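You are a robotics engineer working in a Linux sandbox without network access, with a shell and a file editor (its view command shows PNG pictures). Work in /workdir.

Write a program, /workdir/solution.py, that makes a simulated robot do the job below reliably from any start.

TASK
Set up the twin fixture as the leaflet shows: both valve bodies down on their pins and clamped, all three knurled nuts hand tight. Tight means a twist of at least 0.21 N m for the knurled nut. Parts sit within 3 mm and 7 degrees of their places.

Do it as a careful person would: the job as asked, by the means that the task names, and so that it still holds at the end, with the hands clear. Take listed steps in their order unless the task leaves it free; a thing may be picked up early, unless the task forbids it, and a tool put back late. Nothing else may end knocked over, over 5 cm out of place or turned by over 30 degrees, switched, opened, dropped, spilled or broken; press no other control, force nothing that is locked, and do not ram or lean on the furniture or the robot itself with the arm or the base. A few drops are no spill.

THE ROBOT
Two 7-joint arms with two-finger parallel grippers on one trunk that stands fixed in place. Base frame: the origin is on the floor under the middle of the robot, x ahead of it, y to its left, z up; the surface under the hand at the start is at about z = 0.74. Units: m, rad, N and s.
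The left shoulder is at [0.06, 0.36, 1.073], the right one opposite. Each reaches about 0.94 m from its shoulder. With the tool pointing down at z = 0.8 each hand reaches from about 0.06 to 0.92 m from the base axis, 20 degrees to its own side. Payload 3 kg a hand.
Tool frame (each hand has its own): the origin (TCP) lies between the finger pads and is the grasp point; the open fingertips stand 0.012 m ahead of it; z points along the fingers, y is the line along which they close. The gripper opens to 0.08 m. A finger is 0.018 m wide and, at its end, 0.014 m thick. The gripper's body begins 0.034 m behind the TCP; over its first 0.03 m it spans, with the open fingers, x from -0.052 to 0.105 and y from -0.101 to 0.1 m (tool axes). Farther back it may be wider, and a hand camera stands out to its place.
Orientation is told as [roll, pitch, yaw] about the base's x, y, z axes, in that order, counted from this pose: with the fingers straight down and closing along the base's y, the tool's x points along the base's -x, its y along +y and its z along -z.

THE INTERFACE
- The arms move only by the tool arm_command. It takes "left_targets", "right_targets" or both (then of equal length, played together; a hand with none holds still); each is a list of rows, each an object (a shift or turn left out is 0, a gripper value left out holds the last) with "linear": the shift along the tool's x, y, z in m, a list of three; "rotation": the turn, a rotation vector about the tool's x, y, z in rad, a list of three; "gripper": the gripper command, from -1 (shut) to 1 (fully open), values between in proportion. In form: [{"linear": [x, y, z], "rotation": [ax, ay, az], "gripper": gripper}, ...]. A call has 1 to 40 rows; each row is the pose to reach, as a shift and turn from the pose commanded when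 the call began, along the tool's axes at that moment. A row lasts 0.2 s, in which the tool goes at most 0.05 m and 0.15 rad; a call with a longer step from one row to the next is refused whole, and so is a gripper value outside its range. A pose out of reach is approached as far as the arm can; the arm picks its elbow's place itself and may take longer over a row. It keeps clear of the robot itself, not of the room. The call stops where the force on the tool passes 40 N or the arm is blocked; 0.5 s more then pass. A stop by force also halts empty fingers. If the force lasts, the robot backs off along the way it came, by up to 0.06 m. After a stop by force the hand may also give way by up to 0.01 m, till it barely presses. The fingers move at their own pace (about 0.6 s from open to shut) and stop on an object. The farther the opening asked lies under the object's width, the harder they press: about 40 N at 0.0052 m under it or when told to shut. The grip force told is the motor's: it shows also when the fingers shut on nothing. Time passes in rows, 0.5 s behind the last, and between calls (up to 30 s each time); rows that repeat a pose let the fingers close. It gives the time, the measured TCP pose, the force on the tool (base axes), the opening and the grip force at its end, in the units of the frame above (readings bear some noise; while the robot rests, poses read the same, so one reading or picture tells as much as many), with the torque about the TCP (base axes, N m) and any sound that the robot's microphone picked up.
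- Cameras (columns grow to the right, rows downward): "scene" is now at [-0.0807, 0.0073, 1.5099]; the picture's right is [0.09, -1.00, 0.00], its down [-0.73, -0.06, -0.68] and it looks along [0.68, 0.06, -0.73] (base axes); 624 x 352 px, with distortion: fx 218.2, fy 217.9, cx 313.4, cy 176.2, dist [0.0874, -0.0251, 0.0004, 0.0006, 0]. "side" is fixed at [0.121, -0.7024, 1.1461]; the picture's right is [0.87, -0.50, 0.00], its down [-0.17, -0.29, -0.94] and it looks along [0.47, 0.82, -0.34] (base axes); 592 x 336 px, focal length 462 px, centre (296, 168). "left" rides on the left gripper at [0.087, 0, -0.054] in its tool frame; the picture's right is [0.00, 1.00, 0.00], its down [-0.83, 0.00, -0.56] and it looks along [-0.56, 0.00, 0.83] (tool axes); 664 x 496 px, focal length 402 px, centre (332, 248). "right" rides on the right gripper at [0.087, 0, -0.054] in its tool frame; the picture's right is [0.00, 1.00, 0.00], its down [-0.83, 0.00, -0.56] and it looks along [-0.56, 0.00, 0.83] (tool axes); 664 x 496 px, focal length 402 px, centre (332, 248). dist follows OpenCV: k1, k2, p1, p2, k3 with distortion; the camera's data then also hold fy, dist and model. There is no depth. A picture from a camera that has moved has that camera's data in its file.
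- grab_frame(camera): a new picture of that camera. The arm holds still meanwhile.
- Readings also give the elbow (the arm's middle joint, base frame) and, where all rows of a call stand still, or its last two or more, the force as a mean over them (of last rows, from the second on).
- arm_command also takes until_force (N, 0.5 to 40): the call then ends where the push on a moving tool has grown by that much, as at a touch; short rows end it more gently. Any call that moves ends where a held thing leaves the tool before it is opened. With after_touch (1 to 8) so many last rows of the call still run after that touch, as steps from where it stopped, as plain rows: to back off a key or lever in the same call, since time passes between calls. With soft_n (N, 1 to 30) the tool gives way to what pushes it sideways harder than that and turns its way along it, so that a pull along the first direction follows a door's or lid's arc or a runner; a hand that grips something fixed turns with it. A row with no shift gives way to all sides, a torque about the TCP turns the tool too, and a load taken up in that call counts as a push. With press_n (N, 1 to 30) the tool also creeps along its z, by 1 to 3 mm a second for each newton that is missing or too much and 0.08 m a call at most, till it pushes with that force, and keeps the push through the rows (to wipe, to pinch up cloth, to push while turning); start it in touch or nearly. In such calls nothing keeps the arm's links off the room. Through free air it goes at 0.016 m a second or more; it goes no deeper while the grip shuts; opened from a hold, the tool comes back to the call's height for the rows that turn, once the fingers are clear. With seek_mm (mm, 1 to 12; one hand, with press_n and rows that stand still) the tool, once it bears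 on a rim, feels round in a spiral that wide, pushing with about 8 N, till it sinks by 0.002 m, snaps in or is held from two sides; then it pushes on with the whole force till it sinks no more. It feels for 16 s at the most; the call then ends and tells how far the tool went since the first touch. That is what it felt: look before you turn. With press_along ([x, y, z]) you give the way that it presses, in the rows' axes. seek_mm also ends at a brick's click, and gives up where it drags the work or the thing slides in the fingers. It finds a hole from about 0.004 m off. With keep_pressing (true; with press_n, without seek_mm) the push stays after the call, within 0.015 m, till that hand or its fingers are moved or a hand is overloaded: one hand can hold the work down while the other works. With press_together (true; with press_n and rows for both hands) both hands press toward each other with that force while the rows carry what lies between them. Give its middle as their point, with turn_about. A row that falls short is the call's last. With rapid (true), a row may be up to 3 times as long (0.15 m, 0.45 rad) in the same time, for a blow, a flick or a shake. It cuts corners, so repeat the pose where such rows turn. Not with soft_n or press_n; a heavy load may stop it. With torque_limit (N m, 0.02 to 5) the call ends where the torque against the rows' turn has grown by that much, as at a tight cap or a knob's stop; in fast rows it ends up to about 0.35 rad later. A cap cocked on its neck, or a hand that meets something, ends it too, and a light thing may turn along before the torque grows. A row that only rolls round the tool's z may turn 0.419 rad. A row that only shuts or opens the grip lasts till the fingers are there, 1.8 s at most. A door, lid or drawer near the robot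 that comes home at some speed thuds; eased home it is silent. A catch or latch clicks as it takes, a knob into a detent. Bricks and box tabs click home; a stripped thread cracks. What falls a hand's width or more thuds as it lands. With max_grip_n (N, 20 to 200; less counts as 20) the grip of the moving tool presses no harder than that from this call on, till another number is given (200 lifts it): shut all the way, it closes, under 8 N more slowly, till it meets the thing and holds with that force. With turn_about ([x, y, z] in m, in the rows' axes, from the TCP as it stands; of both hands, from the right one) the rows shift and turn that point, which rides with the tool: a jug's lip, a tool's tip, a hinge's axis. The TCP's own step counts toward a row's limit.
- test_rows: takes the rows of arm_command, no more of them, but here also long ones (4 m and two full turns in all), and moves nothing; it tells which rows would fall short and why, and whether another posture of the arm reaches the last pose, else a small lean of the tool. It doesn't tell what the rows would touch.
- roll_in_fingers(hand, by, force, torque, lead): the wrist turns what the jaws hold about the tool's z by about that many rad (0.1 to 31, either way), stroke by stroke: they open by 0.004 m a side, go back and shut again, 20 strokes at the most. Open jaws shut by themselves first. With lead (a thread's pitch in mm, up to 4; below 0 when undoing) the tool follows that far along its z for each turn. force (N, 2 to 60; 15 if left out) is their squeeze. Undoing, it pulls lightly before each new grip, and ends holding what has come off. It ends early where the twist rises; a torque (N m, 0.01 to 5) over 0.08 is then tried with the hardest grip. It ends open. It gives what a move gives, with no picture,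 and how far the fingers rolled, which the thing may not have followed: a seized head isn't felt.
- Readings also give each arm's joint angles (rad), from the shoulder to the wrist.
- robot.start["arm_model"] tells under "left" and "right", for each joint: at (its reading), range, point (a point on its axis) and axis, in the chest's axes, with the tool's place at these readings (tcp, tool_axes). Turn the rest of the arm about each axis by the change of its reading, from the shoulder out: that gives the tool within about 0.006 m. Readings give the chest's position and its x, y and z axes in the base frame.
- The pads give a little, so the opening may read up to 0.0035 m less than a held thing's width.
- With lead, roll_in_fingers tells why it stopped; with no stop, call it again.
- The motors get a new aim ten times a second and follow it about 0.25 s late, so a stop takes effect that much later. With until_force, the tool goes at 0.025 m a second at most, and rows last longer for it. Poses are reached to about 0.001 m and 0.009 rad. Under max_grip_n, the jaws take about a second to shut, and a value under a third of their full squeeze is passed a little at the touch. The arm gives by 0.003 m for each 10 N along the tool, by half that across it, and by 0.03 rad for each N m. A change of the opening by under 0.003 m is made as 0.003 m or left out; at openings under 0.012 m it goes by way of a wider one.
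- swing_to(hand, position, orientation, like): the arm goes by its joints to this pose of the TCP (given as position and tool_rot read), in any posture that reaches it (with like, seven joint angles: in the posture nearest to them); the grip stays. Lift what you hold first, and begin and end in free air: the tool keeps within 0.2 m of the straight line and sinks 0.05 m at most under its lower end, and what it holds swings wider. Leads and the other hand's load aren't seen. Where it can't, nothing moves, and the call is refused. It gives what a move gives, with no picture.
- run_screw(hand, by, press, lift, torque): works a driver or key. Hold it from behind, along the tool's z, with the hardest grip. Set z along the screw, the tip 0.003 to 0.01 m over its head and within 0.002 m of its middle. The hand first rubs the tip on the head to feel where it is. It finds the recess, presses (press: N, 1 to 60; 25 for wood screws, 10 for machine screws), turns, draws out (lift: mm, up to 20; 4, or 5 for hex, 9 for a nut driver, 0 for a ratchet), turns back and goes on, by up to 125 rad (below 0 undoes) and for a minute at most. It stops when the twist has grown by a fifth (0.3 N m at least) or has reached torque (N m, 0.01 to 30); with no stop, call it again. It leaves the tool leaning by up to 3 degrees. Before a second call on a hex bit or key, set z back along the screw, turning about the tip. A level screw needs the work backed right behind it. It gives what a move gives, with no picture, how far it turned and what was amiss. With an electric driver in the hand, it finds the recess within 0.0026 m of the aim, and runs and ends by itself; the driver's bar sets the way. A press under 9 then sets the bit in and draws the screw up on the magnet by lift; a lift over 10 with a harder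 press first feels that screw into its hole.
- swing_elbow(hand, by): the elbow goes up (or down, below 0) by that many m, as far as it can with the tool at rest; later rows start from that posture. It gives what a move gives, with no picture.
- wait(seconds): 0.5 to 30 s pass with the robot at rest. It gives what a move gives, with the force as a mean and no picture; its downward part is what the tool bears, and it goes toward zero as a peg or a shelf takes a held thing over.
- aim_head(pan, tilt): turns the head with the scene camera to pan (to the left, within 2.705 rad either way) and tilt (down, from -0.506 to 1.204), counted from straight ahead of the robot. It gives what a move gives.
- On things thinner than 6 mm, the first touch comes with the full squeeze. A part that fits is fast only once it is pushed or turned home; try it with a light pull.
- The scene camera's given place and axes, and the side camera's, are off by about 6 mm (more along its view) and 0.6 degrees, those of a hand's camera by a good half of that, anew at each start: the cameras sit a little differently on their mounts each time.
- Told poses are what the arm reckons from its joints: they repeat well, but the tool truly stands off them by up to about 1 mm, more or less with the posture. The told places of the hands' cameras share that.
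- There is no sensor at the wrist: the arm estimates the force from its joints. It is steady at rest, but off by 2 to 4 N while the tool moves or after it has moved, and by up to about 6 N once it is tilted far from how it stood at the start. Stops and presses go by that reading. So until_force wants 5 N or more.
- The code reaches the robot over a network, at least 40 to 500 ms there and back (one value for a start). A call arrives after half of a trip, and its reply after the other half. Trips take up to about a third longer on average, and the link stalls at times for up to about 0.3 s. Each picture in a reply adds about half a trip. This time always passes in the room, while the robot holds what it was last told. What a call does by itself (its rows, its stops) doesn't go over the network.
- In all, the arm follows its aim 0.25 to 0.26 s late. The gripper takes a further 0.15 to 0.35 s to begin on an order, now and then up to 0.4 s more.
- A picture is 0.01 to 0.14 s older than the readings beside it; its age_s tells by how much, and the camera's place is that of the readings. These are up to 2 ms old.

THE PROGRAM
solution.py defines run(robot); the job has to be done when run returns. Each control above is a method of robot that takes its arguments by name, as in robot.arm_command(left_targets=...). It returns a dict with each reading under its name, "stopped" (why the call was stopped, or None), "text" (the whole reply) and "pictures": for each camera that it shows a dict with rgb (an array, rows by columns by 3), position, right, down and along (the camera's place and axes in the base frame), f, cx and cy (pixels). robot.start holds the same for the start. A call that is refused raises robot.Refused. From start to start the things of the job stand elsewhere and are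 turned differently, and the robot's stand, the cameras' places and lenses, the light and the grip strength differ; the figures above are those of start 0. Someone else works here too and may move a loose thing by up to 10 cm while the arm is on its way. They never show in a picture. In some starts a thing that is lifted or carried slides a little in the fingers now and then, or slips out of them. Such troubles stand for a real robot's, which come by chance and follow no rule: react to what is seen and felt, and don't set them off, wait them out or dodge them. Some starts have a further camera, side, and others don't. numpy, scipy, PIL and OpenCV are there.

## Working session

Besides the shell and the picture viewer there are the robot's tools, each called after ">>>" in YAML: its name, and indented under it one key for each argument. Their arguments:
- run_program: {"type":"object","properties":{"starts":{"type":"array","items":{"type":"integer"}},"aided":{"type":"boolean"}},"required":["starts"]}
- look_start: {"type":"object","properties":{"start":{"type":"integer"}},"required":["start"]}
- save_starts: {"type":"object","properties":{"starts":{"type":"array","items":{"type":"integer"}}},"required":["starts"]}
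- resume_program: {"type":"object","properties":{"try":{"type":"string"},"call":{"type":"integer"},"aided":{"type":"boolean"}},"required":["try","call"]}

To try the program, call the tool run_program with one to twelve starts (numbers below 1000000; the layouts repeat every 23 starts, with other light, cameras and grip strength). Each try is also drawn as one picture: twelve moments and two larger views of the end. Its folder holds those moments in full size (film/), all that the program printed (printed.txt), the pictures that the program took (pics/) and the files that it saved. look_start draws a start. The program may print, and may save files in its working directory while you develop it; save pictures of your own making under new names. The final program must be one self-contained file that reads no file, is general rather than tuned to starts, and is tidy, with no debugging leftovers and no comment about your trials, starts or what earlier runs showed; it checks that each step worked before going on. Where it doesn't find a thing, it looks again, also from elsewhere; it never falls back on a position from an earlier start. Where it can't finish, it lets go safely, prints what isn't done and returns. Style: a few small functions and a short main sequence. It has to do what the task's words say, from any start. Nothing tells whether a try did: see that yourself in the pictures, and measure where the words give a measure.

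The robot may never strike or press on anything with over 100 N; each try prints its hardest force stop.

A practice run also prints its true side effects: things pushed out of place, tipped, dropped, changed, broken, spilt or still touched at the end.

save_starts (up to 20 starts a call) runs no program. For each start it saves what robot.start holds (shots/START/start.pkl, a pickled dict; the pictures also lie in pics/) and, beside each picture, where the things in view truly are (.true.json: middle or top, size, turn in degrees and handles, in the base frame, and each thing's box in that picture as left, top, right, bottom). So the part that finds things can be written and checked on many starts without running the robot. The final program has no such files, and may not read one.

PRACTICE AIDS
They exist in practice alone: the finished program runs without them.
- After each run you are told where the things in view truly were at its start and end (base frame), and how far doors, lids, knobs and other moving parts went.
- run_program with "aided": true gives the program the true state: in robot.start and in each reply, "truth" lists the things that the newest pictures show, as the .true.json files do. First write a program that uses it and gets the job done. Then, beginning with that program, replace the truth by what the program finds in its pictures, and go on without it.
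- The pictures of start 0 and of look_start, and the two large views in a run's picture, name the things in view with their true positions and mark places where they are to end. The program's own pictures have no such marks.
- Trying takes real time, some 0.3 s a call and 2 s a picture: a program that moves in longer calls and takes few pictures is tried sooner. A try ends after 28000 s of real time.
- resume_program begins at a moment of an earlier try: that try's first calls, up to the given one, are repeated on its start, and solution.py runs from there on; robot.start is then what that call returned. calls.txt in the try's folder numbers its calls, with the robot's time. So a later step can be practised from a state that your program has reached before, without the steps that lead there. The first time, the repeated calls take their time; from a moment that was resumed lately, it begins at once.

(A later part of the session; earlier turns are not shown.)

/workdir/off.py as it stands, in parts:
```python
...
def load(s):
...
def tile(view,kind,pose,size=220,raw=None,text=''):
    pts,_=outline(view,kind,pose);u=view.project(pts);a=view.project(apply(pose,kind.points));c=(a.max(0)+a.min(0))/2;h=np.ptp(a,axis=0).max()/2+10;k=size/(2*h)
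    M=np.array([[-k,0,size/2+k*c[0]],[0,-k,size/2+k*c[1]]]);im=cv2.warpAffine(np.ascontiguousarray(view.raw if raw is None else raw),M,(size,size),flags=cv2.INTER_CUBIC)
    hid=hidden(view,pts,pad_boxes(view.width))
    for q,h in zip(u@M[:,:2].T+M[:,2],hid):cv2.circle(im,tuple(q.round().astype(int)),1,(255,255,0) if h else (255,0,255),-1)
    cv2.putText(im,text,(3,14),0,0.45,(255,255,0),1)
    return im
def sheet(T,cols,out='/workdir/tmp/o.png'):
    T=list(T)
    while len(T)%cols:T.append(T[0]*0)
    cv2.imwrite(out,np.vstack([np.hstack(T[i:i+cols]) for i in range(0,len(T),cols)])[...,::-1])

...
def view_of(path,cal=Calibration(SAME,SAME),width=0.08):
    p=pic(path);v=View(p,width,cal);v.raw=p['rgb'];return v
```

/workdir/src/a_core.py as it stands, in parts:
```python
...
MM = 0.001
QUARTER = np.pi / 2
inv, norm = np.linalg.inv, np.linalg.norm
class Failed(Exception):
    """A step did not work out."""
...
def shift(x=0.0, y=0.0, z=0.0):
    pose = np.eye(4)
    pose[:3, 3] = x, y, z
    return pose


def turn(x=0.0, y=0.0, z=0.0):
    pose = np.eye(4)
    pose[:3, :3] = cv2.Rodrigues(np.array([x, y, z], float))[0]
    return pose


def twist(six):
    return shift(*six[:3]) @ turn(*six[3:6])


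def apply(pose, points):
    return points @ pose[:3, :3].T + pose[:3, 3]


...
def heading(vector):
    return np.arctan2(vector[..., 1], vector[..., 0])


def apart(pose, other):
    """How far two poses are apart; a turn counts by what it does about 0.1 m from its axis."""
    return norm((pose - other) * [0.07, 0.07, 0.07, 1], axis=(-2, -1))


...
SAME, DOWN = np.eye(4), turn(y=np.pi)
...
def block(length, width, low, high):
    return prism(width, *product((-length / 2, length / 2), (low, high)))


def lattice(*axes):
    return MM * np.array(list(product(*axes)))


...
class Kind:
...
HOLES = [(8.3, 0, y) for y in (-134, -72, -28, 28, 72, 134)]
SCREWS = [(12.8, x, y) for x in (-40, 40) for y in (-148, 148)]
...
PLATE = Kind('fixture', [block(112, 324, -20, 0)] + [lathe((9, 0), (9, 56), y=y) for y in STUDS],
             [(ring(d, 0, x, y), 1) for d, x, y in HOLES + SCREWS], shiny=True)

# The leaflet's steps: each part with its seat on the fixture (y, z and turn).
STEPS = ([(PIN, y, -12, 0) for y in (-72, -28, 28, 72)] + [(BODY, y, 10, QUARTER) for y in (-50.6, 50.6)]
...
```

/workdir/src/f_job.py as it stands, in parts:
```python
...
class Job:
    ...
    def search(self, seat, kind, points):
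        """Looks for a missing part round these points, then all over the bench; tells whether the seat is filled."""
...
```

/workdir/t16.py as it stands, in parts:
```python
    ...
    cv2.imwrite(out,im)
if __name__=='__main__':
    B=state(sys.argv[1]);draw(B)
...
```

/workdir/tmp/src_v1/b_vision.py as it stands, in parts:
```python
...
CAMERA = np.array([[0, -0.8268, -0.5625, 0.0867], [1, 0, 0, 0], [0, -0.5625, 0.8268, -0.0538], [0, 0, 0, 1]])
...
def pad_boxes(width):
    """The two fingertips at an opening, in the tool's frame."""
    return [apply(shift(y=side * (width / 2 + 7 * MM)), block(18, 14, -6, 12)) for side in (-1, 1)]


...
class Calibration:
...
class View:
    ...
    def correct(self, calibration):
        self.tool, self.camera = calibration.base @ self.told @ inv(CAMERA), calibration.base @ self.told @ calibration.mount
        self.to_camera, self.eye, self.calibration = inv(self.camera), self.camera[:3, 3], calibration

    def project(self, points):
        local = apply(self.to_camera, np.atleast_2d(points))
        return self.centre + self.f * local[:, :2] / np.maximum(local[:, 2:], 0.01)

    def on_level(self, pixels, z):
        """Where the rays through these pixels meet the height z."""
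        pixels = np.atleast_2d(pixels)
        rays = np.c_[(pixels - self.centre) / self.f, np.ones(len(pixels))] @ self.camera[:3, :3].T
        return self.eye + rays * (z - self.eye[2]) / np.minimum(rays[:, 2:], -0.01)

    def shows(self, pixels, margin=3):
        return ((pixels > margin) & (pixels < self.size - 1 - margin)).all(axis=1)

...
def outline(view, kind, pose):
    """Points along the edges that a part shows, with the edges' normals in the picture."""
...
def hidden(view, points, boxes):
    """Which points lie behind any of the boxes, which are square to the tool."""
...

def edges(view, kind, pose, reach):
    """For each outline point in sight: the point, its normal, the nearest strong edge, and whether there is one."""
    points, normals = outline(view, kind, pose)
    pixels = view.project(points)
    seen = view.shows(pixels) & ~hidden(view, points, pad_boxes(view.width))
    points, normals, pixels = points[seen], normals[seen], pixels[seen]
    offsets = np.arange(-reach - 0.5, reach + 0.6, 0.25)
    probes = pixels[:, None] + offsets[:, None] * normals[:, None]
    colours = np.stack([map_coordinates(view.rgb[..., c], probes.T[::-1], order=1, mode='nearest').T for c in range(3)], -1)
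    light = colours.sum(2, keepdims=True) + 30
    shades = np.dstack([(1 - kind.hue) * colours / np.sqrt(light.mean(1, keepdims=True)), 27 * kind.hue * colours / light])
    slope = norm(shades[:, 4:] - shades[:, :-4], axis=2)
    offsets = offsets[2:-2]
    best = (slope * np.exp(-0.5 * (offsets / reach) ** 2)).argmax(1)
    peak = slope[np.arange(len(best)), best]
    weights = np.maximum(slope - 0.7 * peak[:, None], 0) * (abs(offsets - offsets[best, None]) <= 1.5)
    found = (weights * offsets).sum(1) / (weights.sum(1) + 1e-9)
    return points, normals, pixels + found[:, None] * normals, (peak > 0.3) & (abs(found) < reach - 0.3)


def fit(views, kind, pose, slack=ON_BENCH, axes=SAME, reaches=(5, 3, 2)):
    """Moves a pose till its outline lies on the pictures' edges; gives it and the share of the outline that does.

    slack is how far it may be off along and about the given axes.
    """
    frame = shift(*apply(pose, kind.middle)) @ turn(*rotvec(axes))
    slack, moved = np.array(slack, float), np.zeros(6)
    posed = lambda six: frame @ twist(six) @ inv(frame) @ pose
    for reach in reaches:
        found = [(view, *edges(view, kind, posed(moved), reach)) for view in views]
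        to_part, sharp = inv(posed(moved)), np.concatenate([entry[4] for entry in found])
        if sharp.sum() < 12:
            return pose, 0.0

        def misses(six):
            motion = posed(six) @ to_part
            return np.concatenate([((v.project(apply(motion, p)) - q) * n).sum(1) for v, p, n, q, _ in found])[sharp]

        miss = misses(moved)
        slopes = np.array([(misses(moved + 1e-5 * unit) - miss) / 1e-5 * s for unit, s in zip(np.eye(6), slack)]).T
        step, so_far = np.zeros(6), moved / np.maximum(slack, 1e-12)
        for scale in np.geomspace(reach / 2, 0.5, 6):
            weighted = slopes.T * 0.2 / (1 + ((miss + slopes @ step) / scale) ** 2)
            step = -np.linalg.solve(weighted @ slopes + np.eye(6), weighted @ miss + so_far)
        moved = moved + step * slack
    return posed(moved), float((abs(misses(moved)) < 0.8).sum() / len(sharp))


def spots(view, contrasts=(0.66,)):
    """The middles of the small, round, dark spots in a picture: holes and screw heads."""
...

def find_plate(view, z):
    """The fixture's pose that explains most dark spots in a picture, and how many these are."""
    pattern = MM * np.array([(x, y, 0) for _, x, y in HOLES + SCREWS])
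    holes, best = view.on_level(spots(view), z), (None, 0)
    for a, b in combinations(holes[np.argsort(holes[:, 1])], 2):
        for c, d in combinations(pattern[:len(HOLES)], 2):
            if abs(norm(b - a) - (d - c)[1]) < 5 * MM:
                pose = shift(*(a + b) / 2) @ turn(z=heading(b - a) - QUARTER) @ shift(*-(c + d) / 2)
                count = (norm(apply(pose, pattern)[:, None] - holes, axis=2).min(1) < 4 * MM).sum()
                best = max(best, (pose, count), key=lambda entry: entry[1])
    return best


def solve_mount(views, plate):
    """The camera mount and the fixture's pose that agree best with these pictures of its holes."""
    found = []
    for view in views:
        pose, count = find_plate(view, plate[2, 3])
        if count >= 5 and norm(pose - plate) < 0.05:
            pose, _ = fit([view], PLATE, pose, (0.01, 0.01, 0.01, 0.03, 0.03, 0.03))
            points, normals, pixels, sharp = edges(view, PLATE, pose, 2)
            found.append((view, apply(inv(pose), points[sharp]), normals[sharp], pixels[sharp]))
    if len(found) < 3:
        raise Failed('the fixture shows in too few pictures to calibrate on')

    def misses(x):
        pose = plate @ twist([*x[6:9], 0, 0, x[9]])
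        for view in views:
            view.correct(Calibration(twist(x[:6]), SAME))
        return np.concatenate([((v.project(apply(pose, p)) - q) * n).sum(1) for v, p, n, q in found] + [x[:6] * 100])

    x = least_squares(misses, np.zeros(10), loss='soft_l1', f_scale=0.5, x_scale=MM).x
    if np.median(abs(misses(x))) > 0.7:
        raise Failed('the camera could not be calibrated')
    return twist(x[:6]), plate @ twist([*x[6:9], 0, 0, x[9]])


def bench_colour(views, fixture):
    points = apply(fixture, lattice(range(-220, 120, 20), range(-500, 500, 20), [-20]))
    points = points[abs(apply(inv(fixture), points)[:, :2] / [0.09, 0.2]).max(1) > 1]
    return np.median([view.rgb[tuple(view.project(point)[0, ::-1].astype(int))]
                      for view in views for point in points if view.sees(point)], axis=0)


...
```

```bash
cd /workdir && cat runs/014_start3/pics/036_left.json | cut -c1-600; cat > t20.py <<'E'
from off import *
import re
def cal_views(d,arm):
    fs=sorted(f for f in glob.glob(f'{d}/pics/*_{arm}.png') if not os.path.basename(f).startswith('000'))
    return [view_of(f) for f in fs[:8]]
def marks(V,plate):
    found=[]
    for view in V:
        pose,count=find_plate(view,.76)
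        if count>=5 and norm(pose-plate)<.05:
            pose,_=fit([view],PLATE,pose,(0.01,0.01,0.01,0.03,0.03,0.03));p,n,q,s=edges(view,PLATE,pose,2)
            found.append((view,apply(inv(pose),p[s]),n[s],q[s]))
    return found
if __name__=='__main__':
  out={}
  for d in sorted(glob.glob('runs/01[24]_*')):
    for arm in('left','right'):
        V=cal_views(d,arm);plate=max((find_plate(v,.76) for v in V),key=lambda e:e[1])[0]
        F=marks(V,plate);out[d,arm]=(plate,[(v.told,v.f,v.centre,p,n,q) for v,p,n,q in F])
  pickle.dump(out,open('tmp/marks.pkl','wb'))
E
time python3 t20.py; python3 - <<'E'
import re,glob,json,numpy as np
# settling: pose in the move's reply against the pose in the picture's reply that follows
for d in ['014_start3','014_start9','014_start1']:
    T=open(f'/workdir/runs/{d}/texts.txt').read().split('\n#')
    for a,b in list(zip(T,T[1:]))[:35]:
        if 'grab_frame' in b.split('\n')[0] and 'left' in b.split('\n')[0]:
            print(d,re.search(r'clock: (.*)',a)[1],re.search(r'left_position: (.*)',a)[1],re.search(r'left_tool_rot: (.*)',a)[1],'|',b.split('\n',1)[1][:150].replace('\n',' '))
    break
E
```

```text
{"position": [0.3765, 0.2314, 0.9139], "right": [-0.0027, 1.0, -0.0012], "down": [0.5858, 0.0025, 0.8105], "along": [0.8105, 0.0015, -0.5858], "f": 401.5, "cx": 332.0, "cy": 248.0, "age_s": 0.093}
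014_start3 4.6 [0.4699, 0.4999, 1.1004] [-0.002, 0.295, 0.002] | taken
014_start3 7.3 [0.6998, 0.4797, 1.101] [0.007, 0.202, -0.002] | taken
014_start3 10.3 [0.7013, 0.1701, 1.1002] [-0.002, 0.199, -0.002] | taken
014_start3 13.1 [0.471, 0.1495, 1.0994] [0.007, 0.297, 0.005] | taken
014_start3 46.8 [0.4764, 0.2315, 0.8935] [0.003, -0.351, 0.002] | taken
014_start3 49.5 [0.5554, 0.1924, 0.9278] [0.002, 0.049, 0.796] | taken
014_start3 52.6 [0.5839, 0.2344, 0.9367] [0.0, 0.299, -0.307] | taken
014_start3 55.8 [0.5898, 0.2863, 0.9295] [0.004, 0.059, -1.501] | taken
real	0m39.509s
user	0m39.031s
sys	0m0.425s
```

```bash
cd /workdir && cat > t21.py <<'E'
from off import *
D=pickle.load(open('tmp/marks.pkl','rb'))
def solve(plate,F,fs=False,noise=None,k=False):
    nv=len(F)
    def res(x):
        pose=plate@twist([*x[6:9],0,0,x[9]]);o=[]
        for i,(told,f,c,p,n,q) in enumerate(F):
            e=twist(x[12+6*i:18+6*i]) if noise else SAME
            l=apply(inv(told@inv(CAMERA)@e@CAMERA@twist(x[:6]))@pose,p);u=l[:,:2]/l[:,2:]
            u=u*(1+x[11]*k*(u**2).sum(1,keepdims=True))
            o.append(((c+f*(1+x[10]*fs)*u-q)*n).sum(1)*(1 if not noise else 1.5))
        o.append(x[:6]*100 if not noise else x[:6]/[.003,.003,.004,.005,.005,.005]);o.append(x[10:12]*10)
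        if noise:o.append(x[12:]/np.tile(np.repeat(noise,3),nv))
        return np.concatenate(o)
    r=least_squares(res,np.zeros(12+6*nv*bool(noise)),loss='soft_l1',f_scale=.5 if not noise else 1,x_scale=MM)
    return r.x,(plate@twist([*r.x[6:9],0,0,r.x[9]]))[:3,3],np.median(abs(r.fun))
if __name__=='__main__':
  R=[]
  for (d,arm),(plate,F) in D.items():
    row=[];s=f'{d[5:]:12s}{arm[0]} {len(F)}'
    for o in [{},dict(fs=True),dict(noise=(.0003,.001))]:
        x,p,m=solve(plate,F,**o);e=(p-np.r_[np.round((p[0]-.04)/.05)*.05+.04,np.round(p[1]/.05)*.05,.76])*1e3;row.append(e)
        s+=f' |{e[0]:5.1f}{e[1]:5.1f}{e[2]:5.1f} m{x[0]*1e3:5.1f}{x[1]*1e3:5.1f}{x[2]*1e3:5.1f} r{m:.2f}'+(f' f{x[10]*100:5.2f}' if 'fs' in o else '')
    print(s);R.append(row)
  print(np.sqrt((np.array(R)**2).mean(0)))
E
time python3 t21.py
```

```text
012_start0  l 6 |  0.7 -0.3  1.2 m  3.0  4.8 -1.5 r0.19 |  0.7 -0.3  1.2 m  3.0  4.8 -1.5 r0.19 f-0.02 |  0.6 -0.3  1.0 m  2.9  4.4 -1.3 r0.22
012_start0  r 6 | -0.9 -0.5  0.7 m -0.6  1.0 -2.1 r0.18 | -0.9 -0.5  0.7 m -1.1  0.9 -3.4 r0.19 f 0.52 | -0.9 -0.4  0.6 m -0.9  1.1 -2.0 r0.22
012_start16 l 6 | -0.8 -1.5 -0.4 m -1.5 -2.4 -3.5 r0.24 | -0.8 -1.5 -0.4 m -1.4 -2.4 -3.7 r0.24 f 0.09 | -0.9 -1.5 -0.6 m -1.6 -2.4 -3.4 r0.30
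012_start16 r 6 | -0.9  0.4  1.1 m -1.5  1.9  0.0 r0.22 | -0.9  0.4  1.1 m -1.6  1.9 -0.2 r0.21 f 0.09 | -0.8  0.5  1.1 m -2.1  1.8  0.2 r0.23
012_start2  l 6 | -0.6 -0.7  0.2 m  2.8  0.6 -4.8 r0.27 | -0.6 -0.7  0.2 m  2.7  0.6 -4.6 r0.27 f-0.12 | -0.7 -0.5 -0.4 m  2.6  0.1 -4.5 r0.38
012_start2  r 6 | -0.7 -0.0  0.1 m  0.5  1.4  6.7 r0.31 | -0.7 -0.0  0.1 m  0.4  1.4  6.6 r0.31 f 0.06 | -0.6  0.1  0.2 m  0.3  1.3  6.7 r0.38
012_start6  l 6 | -0.1 -0.7  1.2 m -1.7  1.4 -3.1 r0.33 | -0.1 -0.6  1.2 m -1.7  1.4 -2.9 r0.33 f-0.09 | -0.1 -0.7  0.8 m -1.4  1.5 -3.0 r0.29
012_start6  r 6 | -0.3 -0.0  1.2 m -5.0 -0.1 -2.6 r0.24 | -0.4 -0.0  1.2 m -4.8 -0.1 -2.1 r0.25 f-0.21 | -0.5  0.1  0.7 m -4.5 -0.5 -2.3 r0.26
014_start1  l 6 |  0.5 -1.0  0.7 m  3.5 -0.6  0.8 r0.29 |  0.5 -1.0  0.7 m  3.4 -0.6  0.9 r0.29 f-0.07 |  0.6 -0.7  0.5 m  3.7 -0.8  0.9 r0.37
014_start1  r 6 | -0.8 -1.6  0.9 m -2.6 -3.6 -2.9 r0.20 | -0.8 -1.6  0.9 m -2.6 -3.6 -3.0 r0.20 f 0.01 | -0.8 -1.4  0.8 m -2.2 -3.6 -3.0 r0.23
014_start10 l 5 | -1.1  0.2 -0.5 m  3.4 -4.4 -2.5 r0.26 | -1.1  0.2 -0.5 m  3.3 -4.4 -2.2 r0.25 f-0.14 | -1.0 -0.0 -0.2 m  2.9 -4.0 -2.8 r0.29
014_start10 r 5 | -1.0  2.1  0.5 m  2.3  1.8 -1.3 r0.21 | -1.0  2.1  0.5 m  2.4  1.9 -1.2 r0.21 f-0.03 | -1.0  1.8  0.3 m  1.9  1.5 -1.1 r0.26
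014_start11 l 6 |  0.0 -0.3  0.4 m -1.6  2.3  0.8 r0.31 |  0.0 -0.3  0.4 m -1.6  2.3  0.2 r0.31 f 0.25 |  0.2 -0.4  0.3 m -0.7  2.2  1.0 r0.24
014_start11 r 6 | -1.1 -0.1 -0.5 m  3.6 -0.6 -4.7 r0.33 | -1.1 -0.1 -0.5 m  3.2 -0.8 -6.0 r0.34 f 0.51 | -0.8 -0.1  0.5 m  3.1  0.9 -5.6 r0.23
014_start14 l 7 |  0.4  0.4 -0.4 m  0.8 -1.5  7.0 r0.16 |  0.4  0.4 -0.4 m  0.8 -1.5  7.0 r0.16 f 0.01 |  0.4  0.4  0.1 m  0.5 -1.2  6.6 r0.21
014_start14 r 5 | -0.4 -1.1 -0.3 m  2.4 -2.9  0.0 r0.18 | -0.4 -1.1 -0.3 m  2.4 -2.9  0.0 r0.18 f-0.00 | -0.2 -1.2 -0.0 m  2.4 -2.5 -0.3 r0.24
014_start17 l 6 | -0.6  0.1  0.6 m -0.7  0.4 -2.2 r0.20 | -0.6  0.1  0.6 m -0.9  0.5 -1.4 r0.19 f-0.32 | -0.6  0.2  0.4 m -0.7 -0.0 -2.1 r0.23
014_start17 r 6 |  1.1 -0.4  0.8 m  4.6  0.2  0.8 r0.20 |  1.1 -0.4  0.8 m  4.5  0.2  0.4 r0.19 f 0.17 |  1.1 -0.2  0.7 m  4.6  0.3  0.9 r0.23
014_start2  l 6 | -0.7 -0.6 -0.2 m  2.2  0.3 -4.6 r0.28 | -0.7 -0.6 -0.2 m  2.3  0.3 -4.7 r0.29 f 0.03 | -0.6 -0.5 -0.3 m  2.4  0.2 -4.6 r0.38
014_start2  r 6 | -1.0 -0.1  0.1 m  0.5  1.2  6.6 r0.29 | -1.0 -0.1  0.1 m  0.4  1.2  6.4 r0.29 f 0.07 | -0.8  0.1  0.3 m  0.2  1.2  6.5 r0.37
014_start21 l 6 |  0.4 -0.3  1.4 m -1.3  1.0  2.7 r0.24 |  0.4 -0.3  1.4 m -1.0  0.8  1.8 r0.22 f 0.39 |  0.1 -0.3  0.5 m -1.5  0.6  3.3 r0.24
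014_start21 r 6 | -0.6  0.8 -0.7 m -0.9 -0.9 -3.0 r0.21 | -0.7  0.8 -0.7 m -0.8 -0.9 -2.6 r0.21 f-0.17 | -0.5  0.7 -0.8 m -0.7 -1.1 -3.0 r0.23
014_start3  l 6 | -0.6 -0.0 -1.8 m  2.1 -1.4  7.8 r0.42 | -0.7  0.0 -2.0 m  2.1 -1.7  9.8 r0.36 f-0.60 |  1.8 -0.6  2.8 m  1.6  1.9  4.3 r0.39
014_start3  r 5 |  0.5  0.1  1.1 m  0.1 -0.0  0.0 r0.29 |  0.5  0.1  1.1 m  0.2  0.1  0.3 r0.29 f-0.12 |  0.5  0.2  1.1 m  0.6  0.4 -0.1 r0.38
014_start4  l 6 | -0.4 -0.0  0.6 m  0.5  0.9 -1.3 r0.24 | -0.4 -0.0  0.6 m  0.5  0.9 -1.3 r0.24 f-0.00 | -0.3 -0.2  0.5 m  0.8  1.0 -1.2 r0.25
014_start4  r 6 | -0.8  0.6  0.8 m -5.6 -1.9 -2.3 r0.33 | -0.8  0.6  0.8 m -5.5 -1.9 -2.0 r0.32 f-0.14 | -0.5  0.5  1.4 m -5.9 -1.0 -2.8 r0.22
014_start5  l 6 | -0.3 -0.8  0.9 m -1.0 -1.2  4.7 r0.26 | -0.3 -0.8  0.9 m -1.0 -1.3  4.9 r0.26 f-0.07 |  0.3 -0.4  4.5 m -1.2  0.2  1.2 r0.34
014_start5  r 6 |  0.1  0.8  0.6 m -0.8  1.4 -0.4 r0.20 |  0.1  0.8  0.7 m -0.4  1.5  0.6 r0.20 f-0.43 |  0.1  0.7  0.5 m -0.5  1.2 -0.4 r0.23
014_start7  l 7 |  0.8 -0.4  0.3 m -0.1 -0.4 -5.4 r0.19 |  0.8 -0.4  0.3 m -0.2 -0.4 -4.8 r0.20 f-0.22 |  0.9 -0.0 -0.2 m  0.1 -0.9 -4.8 r0.25
014_start7  r 5 | -0.7  0.1  1.6 m -2.8  0.3 -4.5 r0.31 | -0.7  0.1  1.6 m -2.6  0.5 -3.7 r0.31 f-0.34 | -0.6  0.0  1.0 m -2.8  0.0 -4.1 r0.42
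014_start9  l 5 |  0.5  0.8  0.3 m -0.2 -2.6  9.8 r0.34 |  0.9  0.8  0.3 m  0.7 -2.9  8.3 r0.38 f 0.60 | -2.4  0.7  2.8 m -6.9 -4.4  4.0 r0.44
014_start9  r 6 |  0.5  0.8  0.3 m -0.7  0.5  6.9 r0.20 |  0.5  0.8  0.3 m -0.9  0.4  6.3 r0.19 f 0.27 |  0.5  0.6  0.8 m -0.9  1.0  6.5 r0.26
[[0.69 0.73 0.82]
 [0.7  0.73 0.83]
 [0.82 0.66 1.24]]
real	0m17.489s
user	0m34.091s
sys	0m0.168s
```

```bash
cd /workdir && cat > t22.py <<'E'
from t21 import *
from t20 import *
T=[]
for key in [('runs/014_start3','left'),('runs/014_start9','left'),('runs/014_start5','left')]:
    plate,F=D[key];x,p,m=solve(plate,F);pose=plate@twist([*x[6:9],0,0,x[9]])
    print(key)
    for i,(told,f,c,p,n,q) in enumerate(F):
        l=apply(inv(told@twist(x[:6]))@pose,p);r=((c+f*l[:,:2]/l[:,2:]-q)*n).sum(1)
        off=np.linalg.lstsq(n,r,rcond=None)[0]
        xx,pp,mm=solve(plate,F[:i]+F[i+1:])
        print(i,len(p),'med',np.median(abs(r)).round(2),'shift',off,'| without:',pp*1e3,xx[:3]*1e3,round(mm,2))
V=cal_views('runs/014_start3','left');plate,F=D['runs/014_start3','left']
for v in V[4:]:
    im=v.raw.copy()
    for told,f,c,p,n,q in F:
        if np.allclose(told,v.told):
            for u in q:im[int(u[1]+.5),int(u[0]+.5)]=(255,0,255)
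    T.append(im)
sheet(T,2)
E
python3 t22.py
```

```text
('runs/014_start3', 'left')
0 86 med 0.85 shift [-0.97  0.86] | without: [589.44 200.08 758.2 ] [ 1.65 -1.02  8.18] 0.29
1 134 med 0.29 shift [ 0.4  -0.19] | without: [589.44 200.02 757.93] [ 2.44 -1.82  8.23] 0.39
2 140 med 0.37 shift [ 0.12 -0.01] | without: [589.37 199.96 758.22] [ 2.37 -1.41  7.81] 0.45
3 143 med 1.13 shift [0.33 0.68] | without: [589.78 198.07 766.64] [0.44 2.01 0.57] 0.23
4 171 med 0.32 shift [-0.51 -0.22] | without: [593.11 201.92 759.03] [6.09 0.3  8.35] 0.32
5 216 med 0.43 shift [-0.   -0.15] | without: [587.82 200.09 758.4 ] [ 4.95 -1.46  6.18] 0.37
('runs/014_start9', 'left')
0 159 med 0.35 shift [-0.51  0.14] | without: [692.16  50.65 759.04] [ 0.96 -1.    7.13] 0.76
1 107 med 0.43 shift [ 0.04 -0.53] | without: [691.44  50.81 758.98] [ 2.87 -6.03  9.73] 0.59
2 115 med 0.5 shift [3.14 1.12] | without: [689.94  50.54 757.07] [-1.07 -3.82 12.67] 0.3
3 110 med 0.34 shift [ 2.9  -0.06] | without: [690.51  51.21 758.92] [-0.57 -4.48 11.02] 0.34
4 184 med 0.24 shift [-0.28  1.98] | without: [688.17  47.57 760.92] [-4.51 -1.91  8.47] 0.32
('runs/014_start5', 'left')
0 168 med 0.25 shift [-0.04 -0.01] | without: [639.73  49.2  760.87] [-0.97 -1.25  4.69] 0.26
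1 121 med 0.46 shift [-0.14 -0.24] | without: [639.76  49.21 760.85] [-1.1  -1.27  4.67] 0.24
2 141 med 0.51 shift [-2.25  0.54] | without: [639.65  49.21 760.28] [-0.98 -1.62  5.27] 0.24
3 208 med 0.19 shift [0.16 0.19] | without: [639.65  49.45 760.84] [-1.32 -1.42  4.46] 0.25
4 217 med 0.22 shift [-0.27 -0.1 ] | without: [639.72  49.18 761.24] [-0.81 -0.85  4.27] 0.25
5 225 med 0.21 shift [0.24 0.04] | without: [640.17  49.06 761.31] [-1.58 -0.61  4.35] 0.24
```

View /workdir/tmp/o.png

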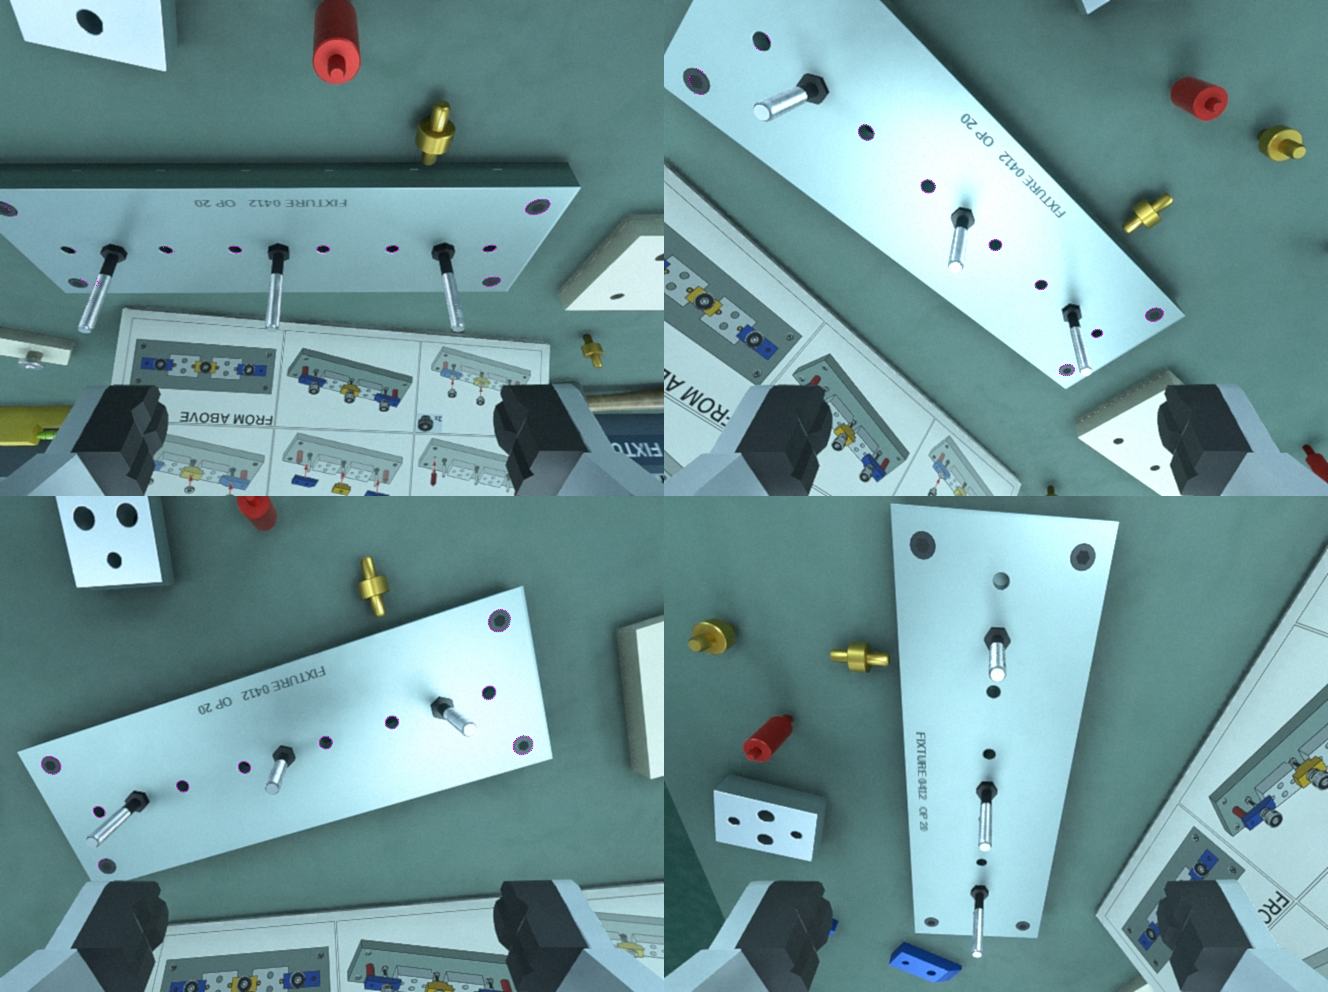

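```bash
cd /workdir && cat > t23.py <<'E'
from t21 import *
from t20 import *
T=[]
for key in [('runs/014_start14','left'),('runs/014_start17','right')]:
    plate,F=D[key];x,p,m=solve(plate,F);v=cal_views(*key)[0];v.correct(Calibration(twist(x[:6]),SAME))
    for side in(-1,1):
        P=lattice((-8.75,8.75),side*np.array([40,54]),(-5.5,12));u=v.project(apply(v.tool,P));c=u.mean(0).round();k=4
        M=np.array([[k,0,330-k*c[0]],[0,k,280-k*c[1]]]);im=cv2.warpAffine((255*(v.raw/255)**.6).astype(np.uint8),M,(660,520),flags=cv2.INTER_CUBIC)
        for q,pp in zip(u@M[:,:2].T+M[:,2],P):cv2.circle(im,tuple(q.round().astype(int)),2,(255,0,255),-1);cv2.putText(im,str((pp*1e3).round().astype(int)),tuple(q.round().astype(int)),0,.4,(255,255,0))
        T.append(im)
sheet(T,2)
E
python3 t23.py
```

```text
(no output)
```

View /workdir/tmp/o.png

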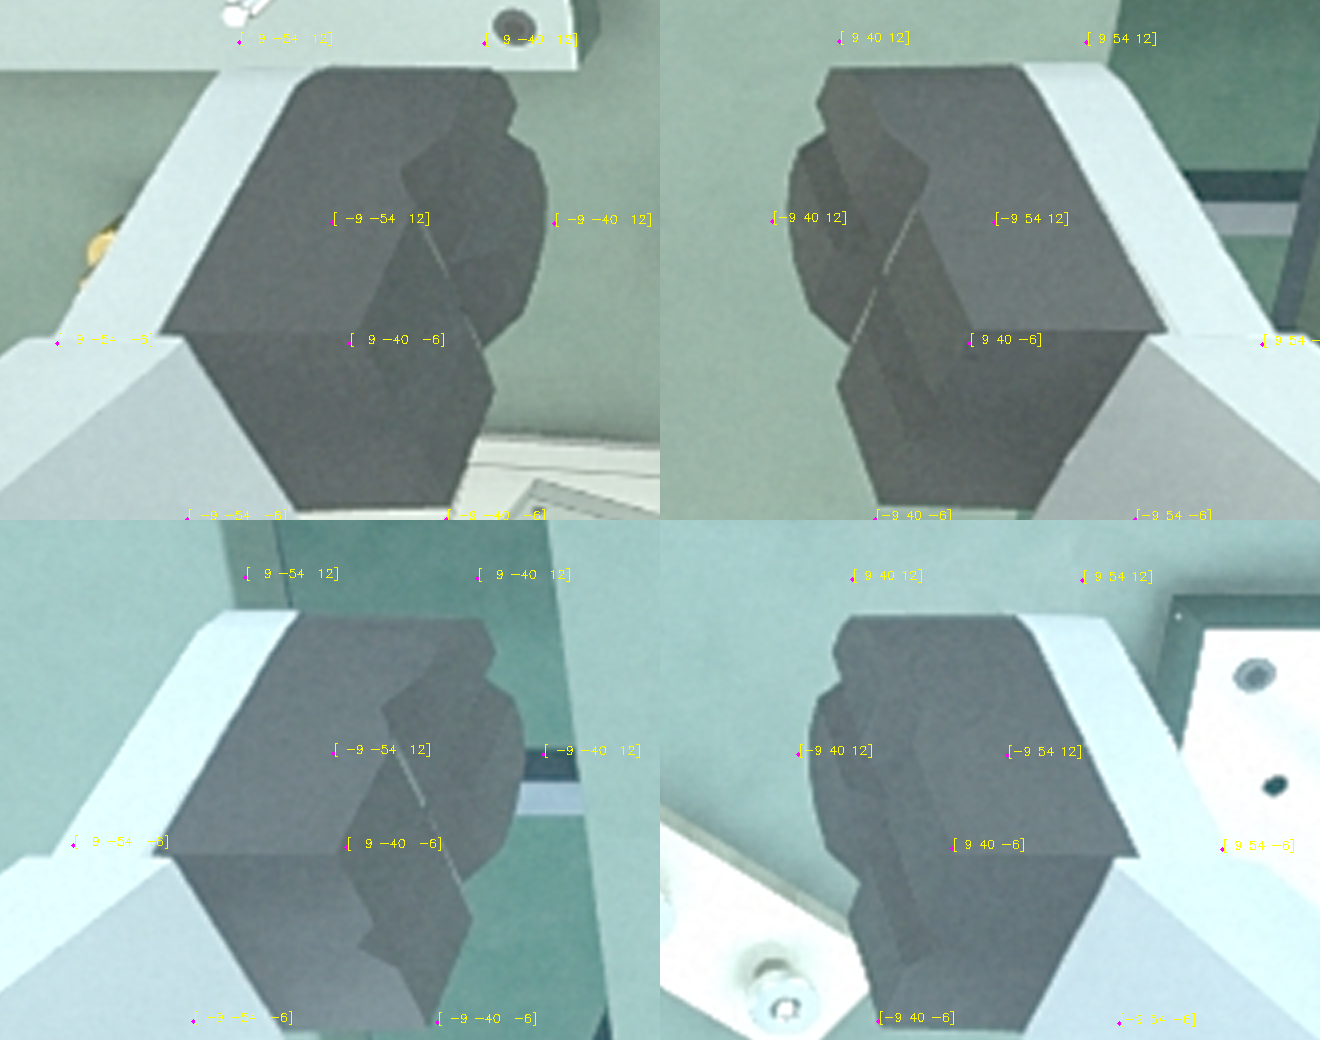

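```bash
cd /workdir && cp -r src tmp/src_v2 && python3 - <<'E'
s=open('src/b_vision.py').read()
a=s.index('def edges(');b=s.index('def fit(')
s=s[:a]+'''def edges(view, kind, pose, reach):
    """For each outline point in sight: the point, its normal, the nearest strong edge, and whether there is one."""
    points, normals = outline(view, kind, pose)
    pixels = view.project(points)
    seen = view.shows(pixels) & ((kind is BACKING) | ~hidden(view, points, pad_boxes(view.width)))
'''+s[a:b].split("pad_boxes(view.width))\n")[1]+s[b:]
open('src/b_vision.py','w').write(s)
s=open('src/a_core.py').read()
s=s.replace("# The leaflet's steps","BACKING = Kind('backing', [block(1,1,0,1)], [(apply(shift(-2.7 * MM, y * MM), block(15.6, 4.6, 8.7, 8.7)), 1) for y in (-51.6, 51.6)], shiny=True)\n\n# The leaflet's steps")
open('src/a_core.py','w').write(s)
E
cat > t24.py <<'E'
from t20 import *
def solve2(views,plate,rounds=2):
    x=np.zeros(10)
    for r in range(rounds):
        found=[];sc=[]
        for view in views:
            seeds=[pose for pose in (plate@twist([*x[6:9],0,0,x[9]]),find_plate(view,plate[2,3])[0]) if pose is not None and norm(pose-plate)<.05]
            pose,score=max((fit([view],PLATE,seed,(0.01,0.01,0.01,0.03,0.03,0.03)) for seed in seeds),key=lambda e:e[1])
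            p,n,q,s=edges(view,PLATE,pose,2);sc.append((round(score,2),int(s.sum())))
            if score>.55 and s.sum()>60:found.append((view,apply(inv(pose),p[s]),n[s],q[s]))
        def misses(x):
            pose=plate@twist([*x[6:9],0,0,x[9]])
            for view in views:view.correct(Calibration(twist(x[:6]),SAME))
            return np.concatenate([((v.project(apply(pose,p))-q)*n).sum(1) for v,p,n,q in found]+[x[:6]*100])
        x=least_squares(misses,x,loss='soft_l1',f_scale=.5,x_scale=MM).x;m=np.median(abs(misses(x)))
    return x,plate@twist([*x[6:9],0,0,x[9]]),m,sc,found
if __name__=='__main__':
  out={}
  for d in sorted(glob.glob('runs/01[24]_*')):
    for arm in('left','right'):
        V=cal_views(d,arm);plate=max((find_plate(v,.76) for v in V),key=lambda e:e[1])[0]
        x,pl,m,sc,found=solve2(V,plate);fr=V[0].tool@turn(y=QUARTER)
        P=[];
        for v in V:
            pose,s=fit([v],BACKING,v.tool@turn(y=QUARTER),(.002,.002,.002,0,0,0),v.tool,(8,4,2));P.append(np.r_[(inv(v.tool)@pose)[:3,3]*1e3,s])
        print(f'{d[5:]:12s}{arm[0]}',(pl[:3,3]*1e3).round(1),(x[:3]*1e3).round(1),round(m,2),len(found),'finger',np.median(P,0),np.std(P,0)[:3].round(1))
        out[d,arm]=(x,pl,np.median(P,0),[(v.told,v.f,v.centre,p,n,q) for v,p,n,q in found])
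  pickle.dump(out,open('tmp/cal3.pkl','wb'));A=np.array([o[2] for o in out.values()]);print(np.median(A,0),A.std(0))
E
time python3 t24.py
```

```text
012_start0  l [640.7  99.7 761.2] [ 3.   4.8 -1.5] 0.19 6 finger [ 0.48 -0.03 -2.2   0.64] [0.  0.  0.1]
012_start0  r [639.1  99.5 760.7] [-0.6  1.  -2.1] 0.19 6 finger [ 0.73  0.21 -1.48  0.65] [0. 0. 0.]
012_start16 l [739.2 -51.5 759.6] [-1.5 -2.4 -3.5] 0.24 6 finger [ 0.6   0.16 -0.68  0.59] [0.1 0.  0.2]
012_start16 r [739.1 -49.6 761.1] [-1.5  1.9  0. ] 0.22 6 finger [ 0.36  0.67 -1.98  0.63] [0.  0.  0.6]
012_start2  l [589.4 -50.7 760.2] [ 2.8  0.6 -4.8] 0.27 6 finger [ 0.35 -0.09 -1.24  0.58] [0.1 0.  0.2]
012_start2  r [589.3 -50.  760.1] [0.5 1.4 6.7] 0.31 6 finger [ 0.52  0.2  -1.59  0.57] [0.  0.  0.4]
012_start6  l [639.9  -0.7 761.2] [-1.7  1.4 -3.1] 0.33 6 finger [ 0.78 -0.46 -2.08  0.59] [0.  0.  0.1]
012_start6  r [639.7  -0.  761.2] [-5.  -0.1 -2.6] 0.25 6 finger [ 0.4  -0.39 -1.65  0.61] [0.  0.  0.1]
014_start1  l [690.5  -1.  760.7] [ 3.4 -0.6  0.8] 0.29 6 finger [ 0.35 -0.61 -1.49  0.58] [0.1 0.  0.3]
014_start1  r [689.2  -1.6 760.9] [-2.6 -3.6 -2.9] 0.2 6 finger [ 0.64 -0.55 -1.37  0.63] [0.  0.  0.1]
014_start10 l [538.9   0.2 759.5] [ 3.4 -4.4 -2.5] 0.26 5 finger [ 1.02  0.46 -0.5   0.55] [0.  0.  0.1]
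014_start10 r [539.    2.1 760.5] [ 2.3  1.8 -1.3] 0.21 5 finger [ 0.44  0.79 -1.7   0.58] [0. 0. 0.]
014_start11 l [690.1  99.7 760.5] [-1.2  2.5  0.8] 0.3 7 finger [ 0.32 -0.48 -1.66  0.59] [0.  0.  0.1]
014_start11 r [688.9  99.9 759.5] [ 3.5 -0.7 -4.7] 0.33 6 finger [ 1.03  0.29 -0.13  0.63] [0.1 0.  0.1]
014_start14 l [640.4 150.4 759.6] [ 0.7 -1.6  7.1] 0.18 8 finger [ 0.75  0.12 -0.42  0.64] [0. 0. 0.]
014_start14 r [639.6 148.9 759.6] [ 2.5 -2.9  0. ] 0.18 6 finger [ 0.76  0.05 -0.26  0.62] [0.1 0.  0.1]
014_start17 l [739.4 -49.9 760.6] [-0.7  0.4 -2.2] 0.2 6 finger [ 0.34 -0.34 -2.03  0.63] [0.1 0.  0. ]
014_start17 r [741.1 -50.4 760.8] [4.6 0.2 0.8] 0.2 6 finger [ 0.72 -0.1  -1.57  0.62] [0. 0. 0.]
014_start2  l [589.3 -50.6 759.8] [ 2.2  0.3 -4.6] 0.28 6 finger [ 0.49 -0.52 -0.96  0.58] [0.1 0.  0.3]
014_start2  r [589.  -50.1 760.1] [0.5 1.2 6.6] 0.29 6 finger [ 0.74  0.24 -1.6   0.56] [0.  0.  0.1]
014_start21 l [740.4 -50.3 761.4] [-1.3  1.   2.7] 0.24 6 finger [ 0.28  0.07 -1.39  0.62] [0.  0.  0.5]
014_start21 r [739.4 -49.2 759.3] [-0.9 -0.9 -3. ] 0.22 6 finger [ 0.5  -0.01 -1.32  0.63] [0. 0. 0.]
014_start3  l [589.1 199.  759. ] [ 1.5 -1.7  7.7] 0.44 8 finger [ 0.37  0.16 -0.29  0.63] [0. 0. 0.]
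014_start3  r [590.5 200.1 761.1] [ 0.1 -0.   0. ] 0.29 5 finger [ 0.76 -1.01 -1.58  0.6 ] [0.1 0.  0.1]
014_start4  l [639.6  50.  760.6] [ 0.5  0.9 -1.3] 0.24 6 finger [ 0.64 -0.11 -1.5   0.61] [0.  0.  0.1]
014_start4  r [639.2  50.6 760.8] [-5.6 -1.9 -2.3] 0.33 6 finger [ 0.7   0.49 -1.36  0.63] [0.  0.  0.1]
014_start5  l [639.7  49.2 761.1] [-0.9 -1.2  4.6] 0.27 6 finger [ 0.49  0.2  -1.58  0.59] [0.1 0.  0.1]
014_start5  r [640.1  50.8 760.6] [-0.8  1.4 -0.4] 0.2 6 finger [ 0.3   0.02 -1.32  0.63] [0.  0.  0.1]
014_start7  l [640.7 149.5 760.3] [-0.1 -0.6 -5.5] 0.17 8 finger [ 0.44  0.15 -1.14  0.66] [0.1 0.  0.1]
014_start7  r [639.4 150.1 761.6] [-2.9  0.5 -4.5] 0.34 6 finger [ 0.32  0.19 -1.94  0.61] [0.1 0.  0.2]Traceback (most recent call last):
  File "/workdir/t24.py", line 22, in <module>
    x,pl,m,sc,found=solve2(V,plate);fr=V[0].tool@turn(y=QUARTER)
                    ~~~~~~^^^^^^^^^
  File "/workdir/t24.py", line 8, in solve2
    pose,score=max((fit([view],PLATE,seed,(0.01,0.01,0.01,0.03,0.03,0.03)) for seed in seeds),key=lambda e:e[1])
               ~~~^^^^^^^^^^^^^^^^^^^^^^^^^^^^^^^^^^^^^^^^^^^^^^^^^^^^^^^^^^^^^^^^^^^^^^^^^^^^^^^^^^^^^^^^^^^^^^
ValueError: max() iterable argument is empty

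real	1m15.046s
user	1m22.667s
sys	0m0.428s
```

```bash
cd /workdir && python3 - <<'E'
s=open('src/b_vision.py').read()
a=s.index('def find_plate(');b=s.index('def bench_colour(')
s=s[:a]+'''def find_plate(view, z):
    """The fixture's pose at about this height that explains most dark spots in a picture, and about how many."""
    pattern, marks, best = MM * np.array([(x, y, 0) for _, x, y in HOLES + SCREWS]), spots(view), (None, 0)
    for holes in (view.on_level(marks, z + off * MM) for off in range(-12, 13, 4)):
        for (a, b), (c, d) in product(combinations(holes[np.argsort(holes[:, 1])], 2), combinations(pattern[:len(HOLES)], 2)):
            if abs(norm(b - a) - (d - c)[1]) < 2 * MM:
                pose = shift(*(a + b) / 2) @ turn(z=heading(b - a) - QUARTER) @ shift(*-(c + d) / 2)
                misses = norm(apply(pose, pattern)[:, None] - holes, axis=2).min(1)
                best = max(best, (pose, np.exp(-(misses / (4 * MM)) ** 2).sum()), key=lambda entry: entry[1])
    return best


def landmarks(view, kind, pose, slack, reaches):
    """The edges of a thing near this pose: its own points, their normals and their pixels, if most of them show."""
    pose, score = fit([view], kind, pose, slack, reaches=reaches)
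    points, normals, pixels, sharp = edges(view, kind, pose, 2)
    return [(view, apply(inv(pose), points[sharp]), normals[sharp], pixels[sharp])] if score > 0.45 else []


def solve_mount(views, plate):
    """The camera mount and the fixture's pose that agree best with these pictures of its holes and of the fingertips."""
    def misses(x):
        for view in views:
            view.correct(Calibration(twist(x[:6]), SAME))
        seen = [(plate @ twist([*x[6:9], 0, 0, x[9]]), *entry) for entry in holes] + [(entry[0].tool @ ACROSS, *entry) for entry in tips]
        return np.concatenate([((view.project(apply(pose, p)) - q) * n).sum(1) for pose, view, p, n, q in seen] + [x[:6] * 100])

    x, tips = np.zeros(10), []
    for _ in range(3):
        found = [(view, *find_plate(view, plate[2, 3])) for view in views]
        holes = [entry for view, pose, count in found if count > 4 and apart(pose, plate) < 0.04
                 for entry in landmarks(view, PLATE, pose, (0.005, 0.005, 0.005, 0.02, 0.02, 0.02), (5, 3, 2))]
        if len(holes) < 3:
            raise Failed('the fixture shows in too few pictures to calibrate on')
        x = least_squares(misses, x, loss='soft_l1', f_scale=0.5, x_scale=MM).x
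        error = np.median(abs(misses(x)))
        tips = [entry for view in views[-TIPS:] if TIPS for entry in landmarks(view, BACKING, view.tool @ ACROSS, (2 * MM,) * 3 + (0,) * 3, (8, 4, 2))]
    solve_mount.dbg = (x, holes, tips, error)
    if error > 0.7:
        raise Failed('the camera could not be calibrated')
    return twist(x[:6]), plate @ twist([*x[6:9], 0, 0, x[9]])


'''+s[b:]
open('src/b_vision.py','w').write(s)
s=open('src/a_core.py').read()
s=s.replace("# The leaflet's steps","ACROSS, TIPS = turn(y=QUARTER), 0\n\n# The leaflet's steps")
open('src/a_core.py','w').write(s)
E
cat > t24.py <<'E'
from t20 import *
if __name__=='__main__':
  out={}
  for d in sorted(glob.glob('runs/01[24]_*')):
    for arm in('left','right'):
        V=cal_views(d,arm);t0=time.time();plate=max((find_plate(v,.76) for v in V),key=lambda e:e[1])[0]
        m,pl=solve_mount(V,plate);x,found,tips,err=solve_mount.dbg;t0=time.time()-t0
        S=[np.linalg.lstsq(n,((v.project(apply(pl,p))-q)*n).sum(1),rcond=None)[0] for v,p,n,q in found]
        P=[]
        for v in V:
            pose,s=fit([v],BACKING,v.tool@ACROSS,(.002,.002,.002,0,0,0),v.tool,(8,4,2));P.append(np.r_[(inv(v.tool)@pose)[:3,3]*1e3,s])
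        if any(k in d for k in('t3','t9','t5','t10','t11')):print(f'{d[5:]:12s}{arm[0]}',(pl[:3,3]*1e3).round(1),(x[:3]*1e3).round(1),round(err,2),'finger',np.median(P,0),'shifts',norm(S,axis=1).round(1),f'{t0:.0f}s')
        out[d,arm]=(x,pl,np.median(P,0),[(v.told,v.f,v.centre,p,n,q) for v,p,n,q in found],[(v.told,v.f,v.centre,p,n,q) for v,p,n,q in sum((landmarks(v,BACKING,v.tool@ACROSS,(.002,.002,.002,0,0,0),(8,4,2)) for v in V[-2:]),[])])
  pickle.dump(out,open('tmp/cal3.pkl','wb'));A=np.array([o[2] for o in out.values()]);print(np.median(A,0),A.std(0),[len(o[3]) for o in out.values()])
E
time python3 t24.py
```

```text
014_start10 l [538.9   0.2 759.5] [ 3.4 -4.4 -2.5] 0.26 finger [ 1.02  0.46 -0.5   0.55] shifts [0.  0.5 0.1 0.3 0.2] 4s
014_start10 r [539.    2.1 760.5] [ 2.3  1.8 -1.3] 0.21 finger [ 0.44  0.79 -1.7   0.58] shifts [0.1 0.4 0.1 0.1 0.1] 3s
014_start11 l [690.   99.7 760.4] [-1.7  2.3  0.8] 0.31 finger [ 0.39 -0.78 -1.51  0.56] shifts [0.9 0.1 0.2 0.2 0.3 0.1] 7s
014_start11 r [688.9  99.9 759.5] [ 3.5 -0.7 -4.7] 0.33 finger [ 1.04  0.29 -0.12  0.63] shifts [1.1 0.8 1.  0.5 0.2 0.4] 4s
014_start3  l [589.1 199.  759. ] [ 1.6 -1.7  7.7] 0.45 finger [ 0.33  0.18 -0.28  0.62] shifts [1.9 0.5 0.1 3.  0.4 0.7 0.4] 8s
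014_start3  r [590.5 200.1 761.1] [ 0.1 -0.   0. ] 0.29 finger [ 0.76 -1.01 -1.58  0.6 ] shifts [0.5 1.1 0.3 0.3 0.1] 5s
014_start5  l [639.7  49.2 761.1] [-0.9 -1.2  4.6] 0.27 finger [ 0.49  0.2  -1.57  0.59] shifts [0.3 0.2 0.4 0.3 0.3 0.2] 6s
014_start5  r [640.1  50.8 760.6] [-0.8  1.4 -0.4] 0.2 finger [ 0.3   0.02 -1.32  0.63] shifts [0.3 0.2 0.4 0.2 0.1 0.1] 4s
014_start9  l [690.   51.2 760.8] [-1.4 -2.6  9.6] 0.26 finger [ 0.44  0.31 -1.04  0.56] shifts [0.2 0.2 0.5 0.3 0.3 0.2] 6s
014_start9  r [690.5  50.8 760.3] [-0.7  0.5  6.9] 0.2 finger [ 0.58 -0.   -0.8   0.6 ] shifts [0.2 0.2 0.2 0.1 0.3 0.2] 4s
[ 0.5   0.05 -1.43  0.61] [0.19 0.4  0.54 0.03] [6, 6, 6, 6, 6, 6, 6, 6, 6, 6, 5, 5, 6, 6, 7, 5, 6, 6, 6, 6, 6, 6, 7, 5, 6, 6, 6, 6, 7, 5, 6, 6]
real	3m4.755s
user	3m15.468s
sys	0m0.447s
```

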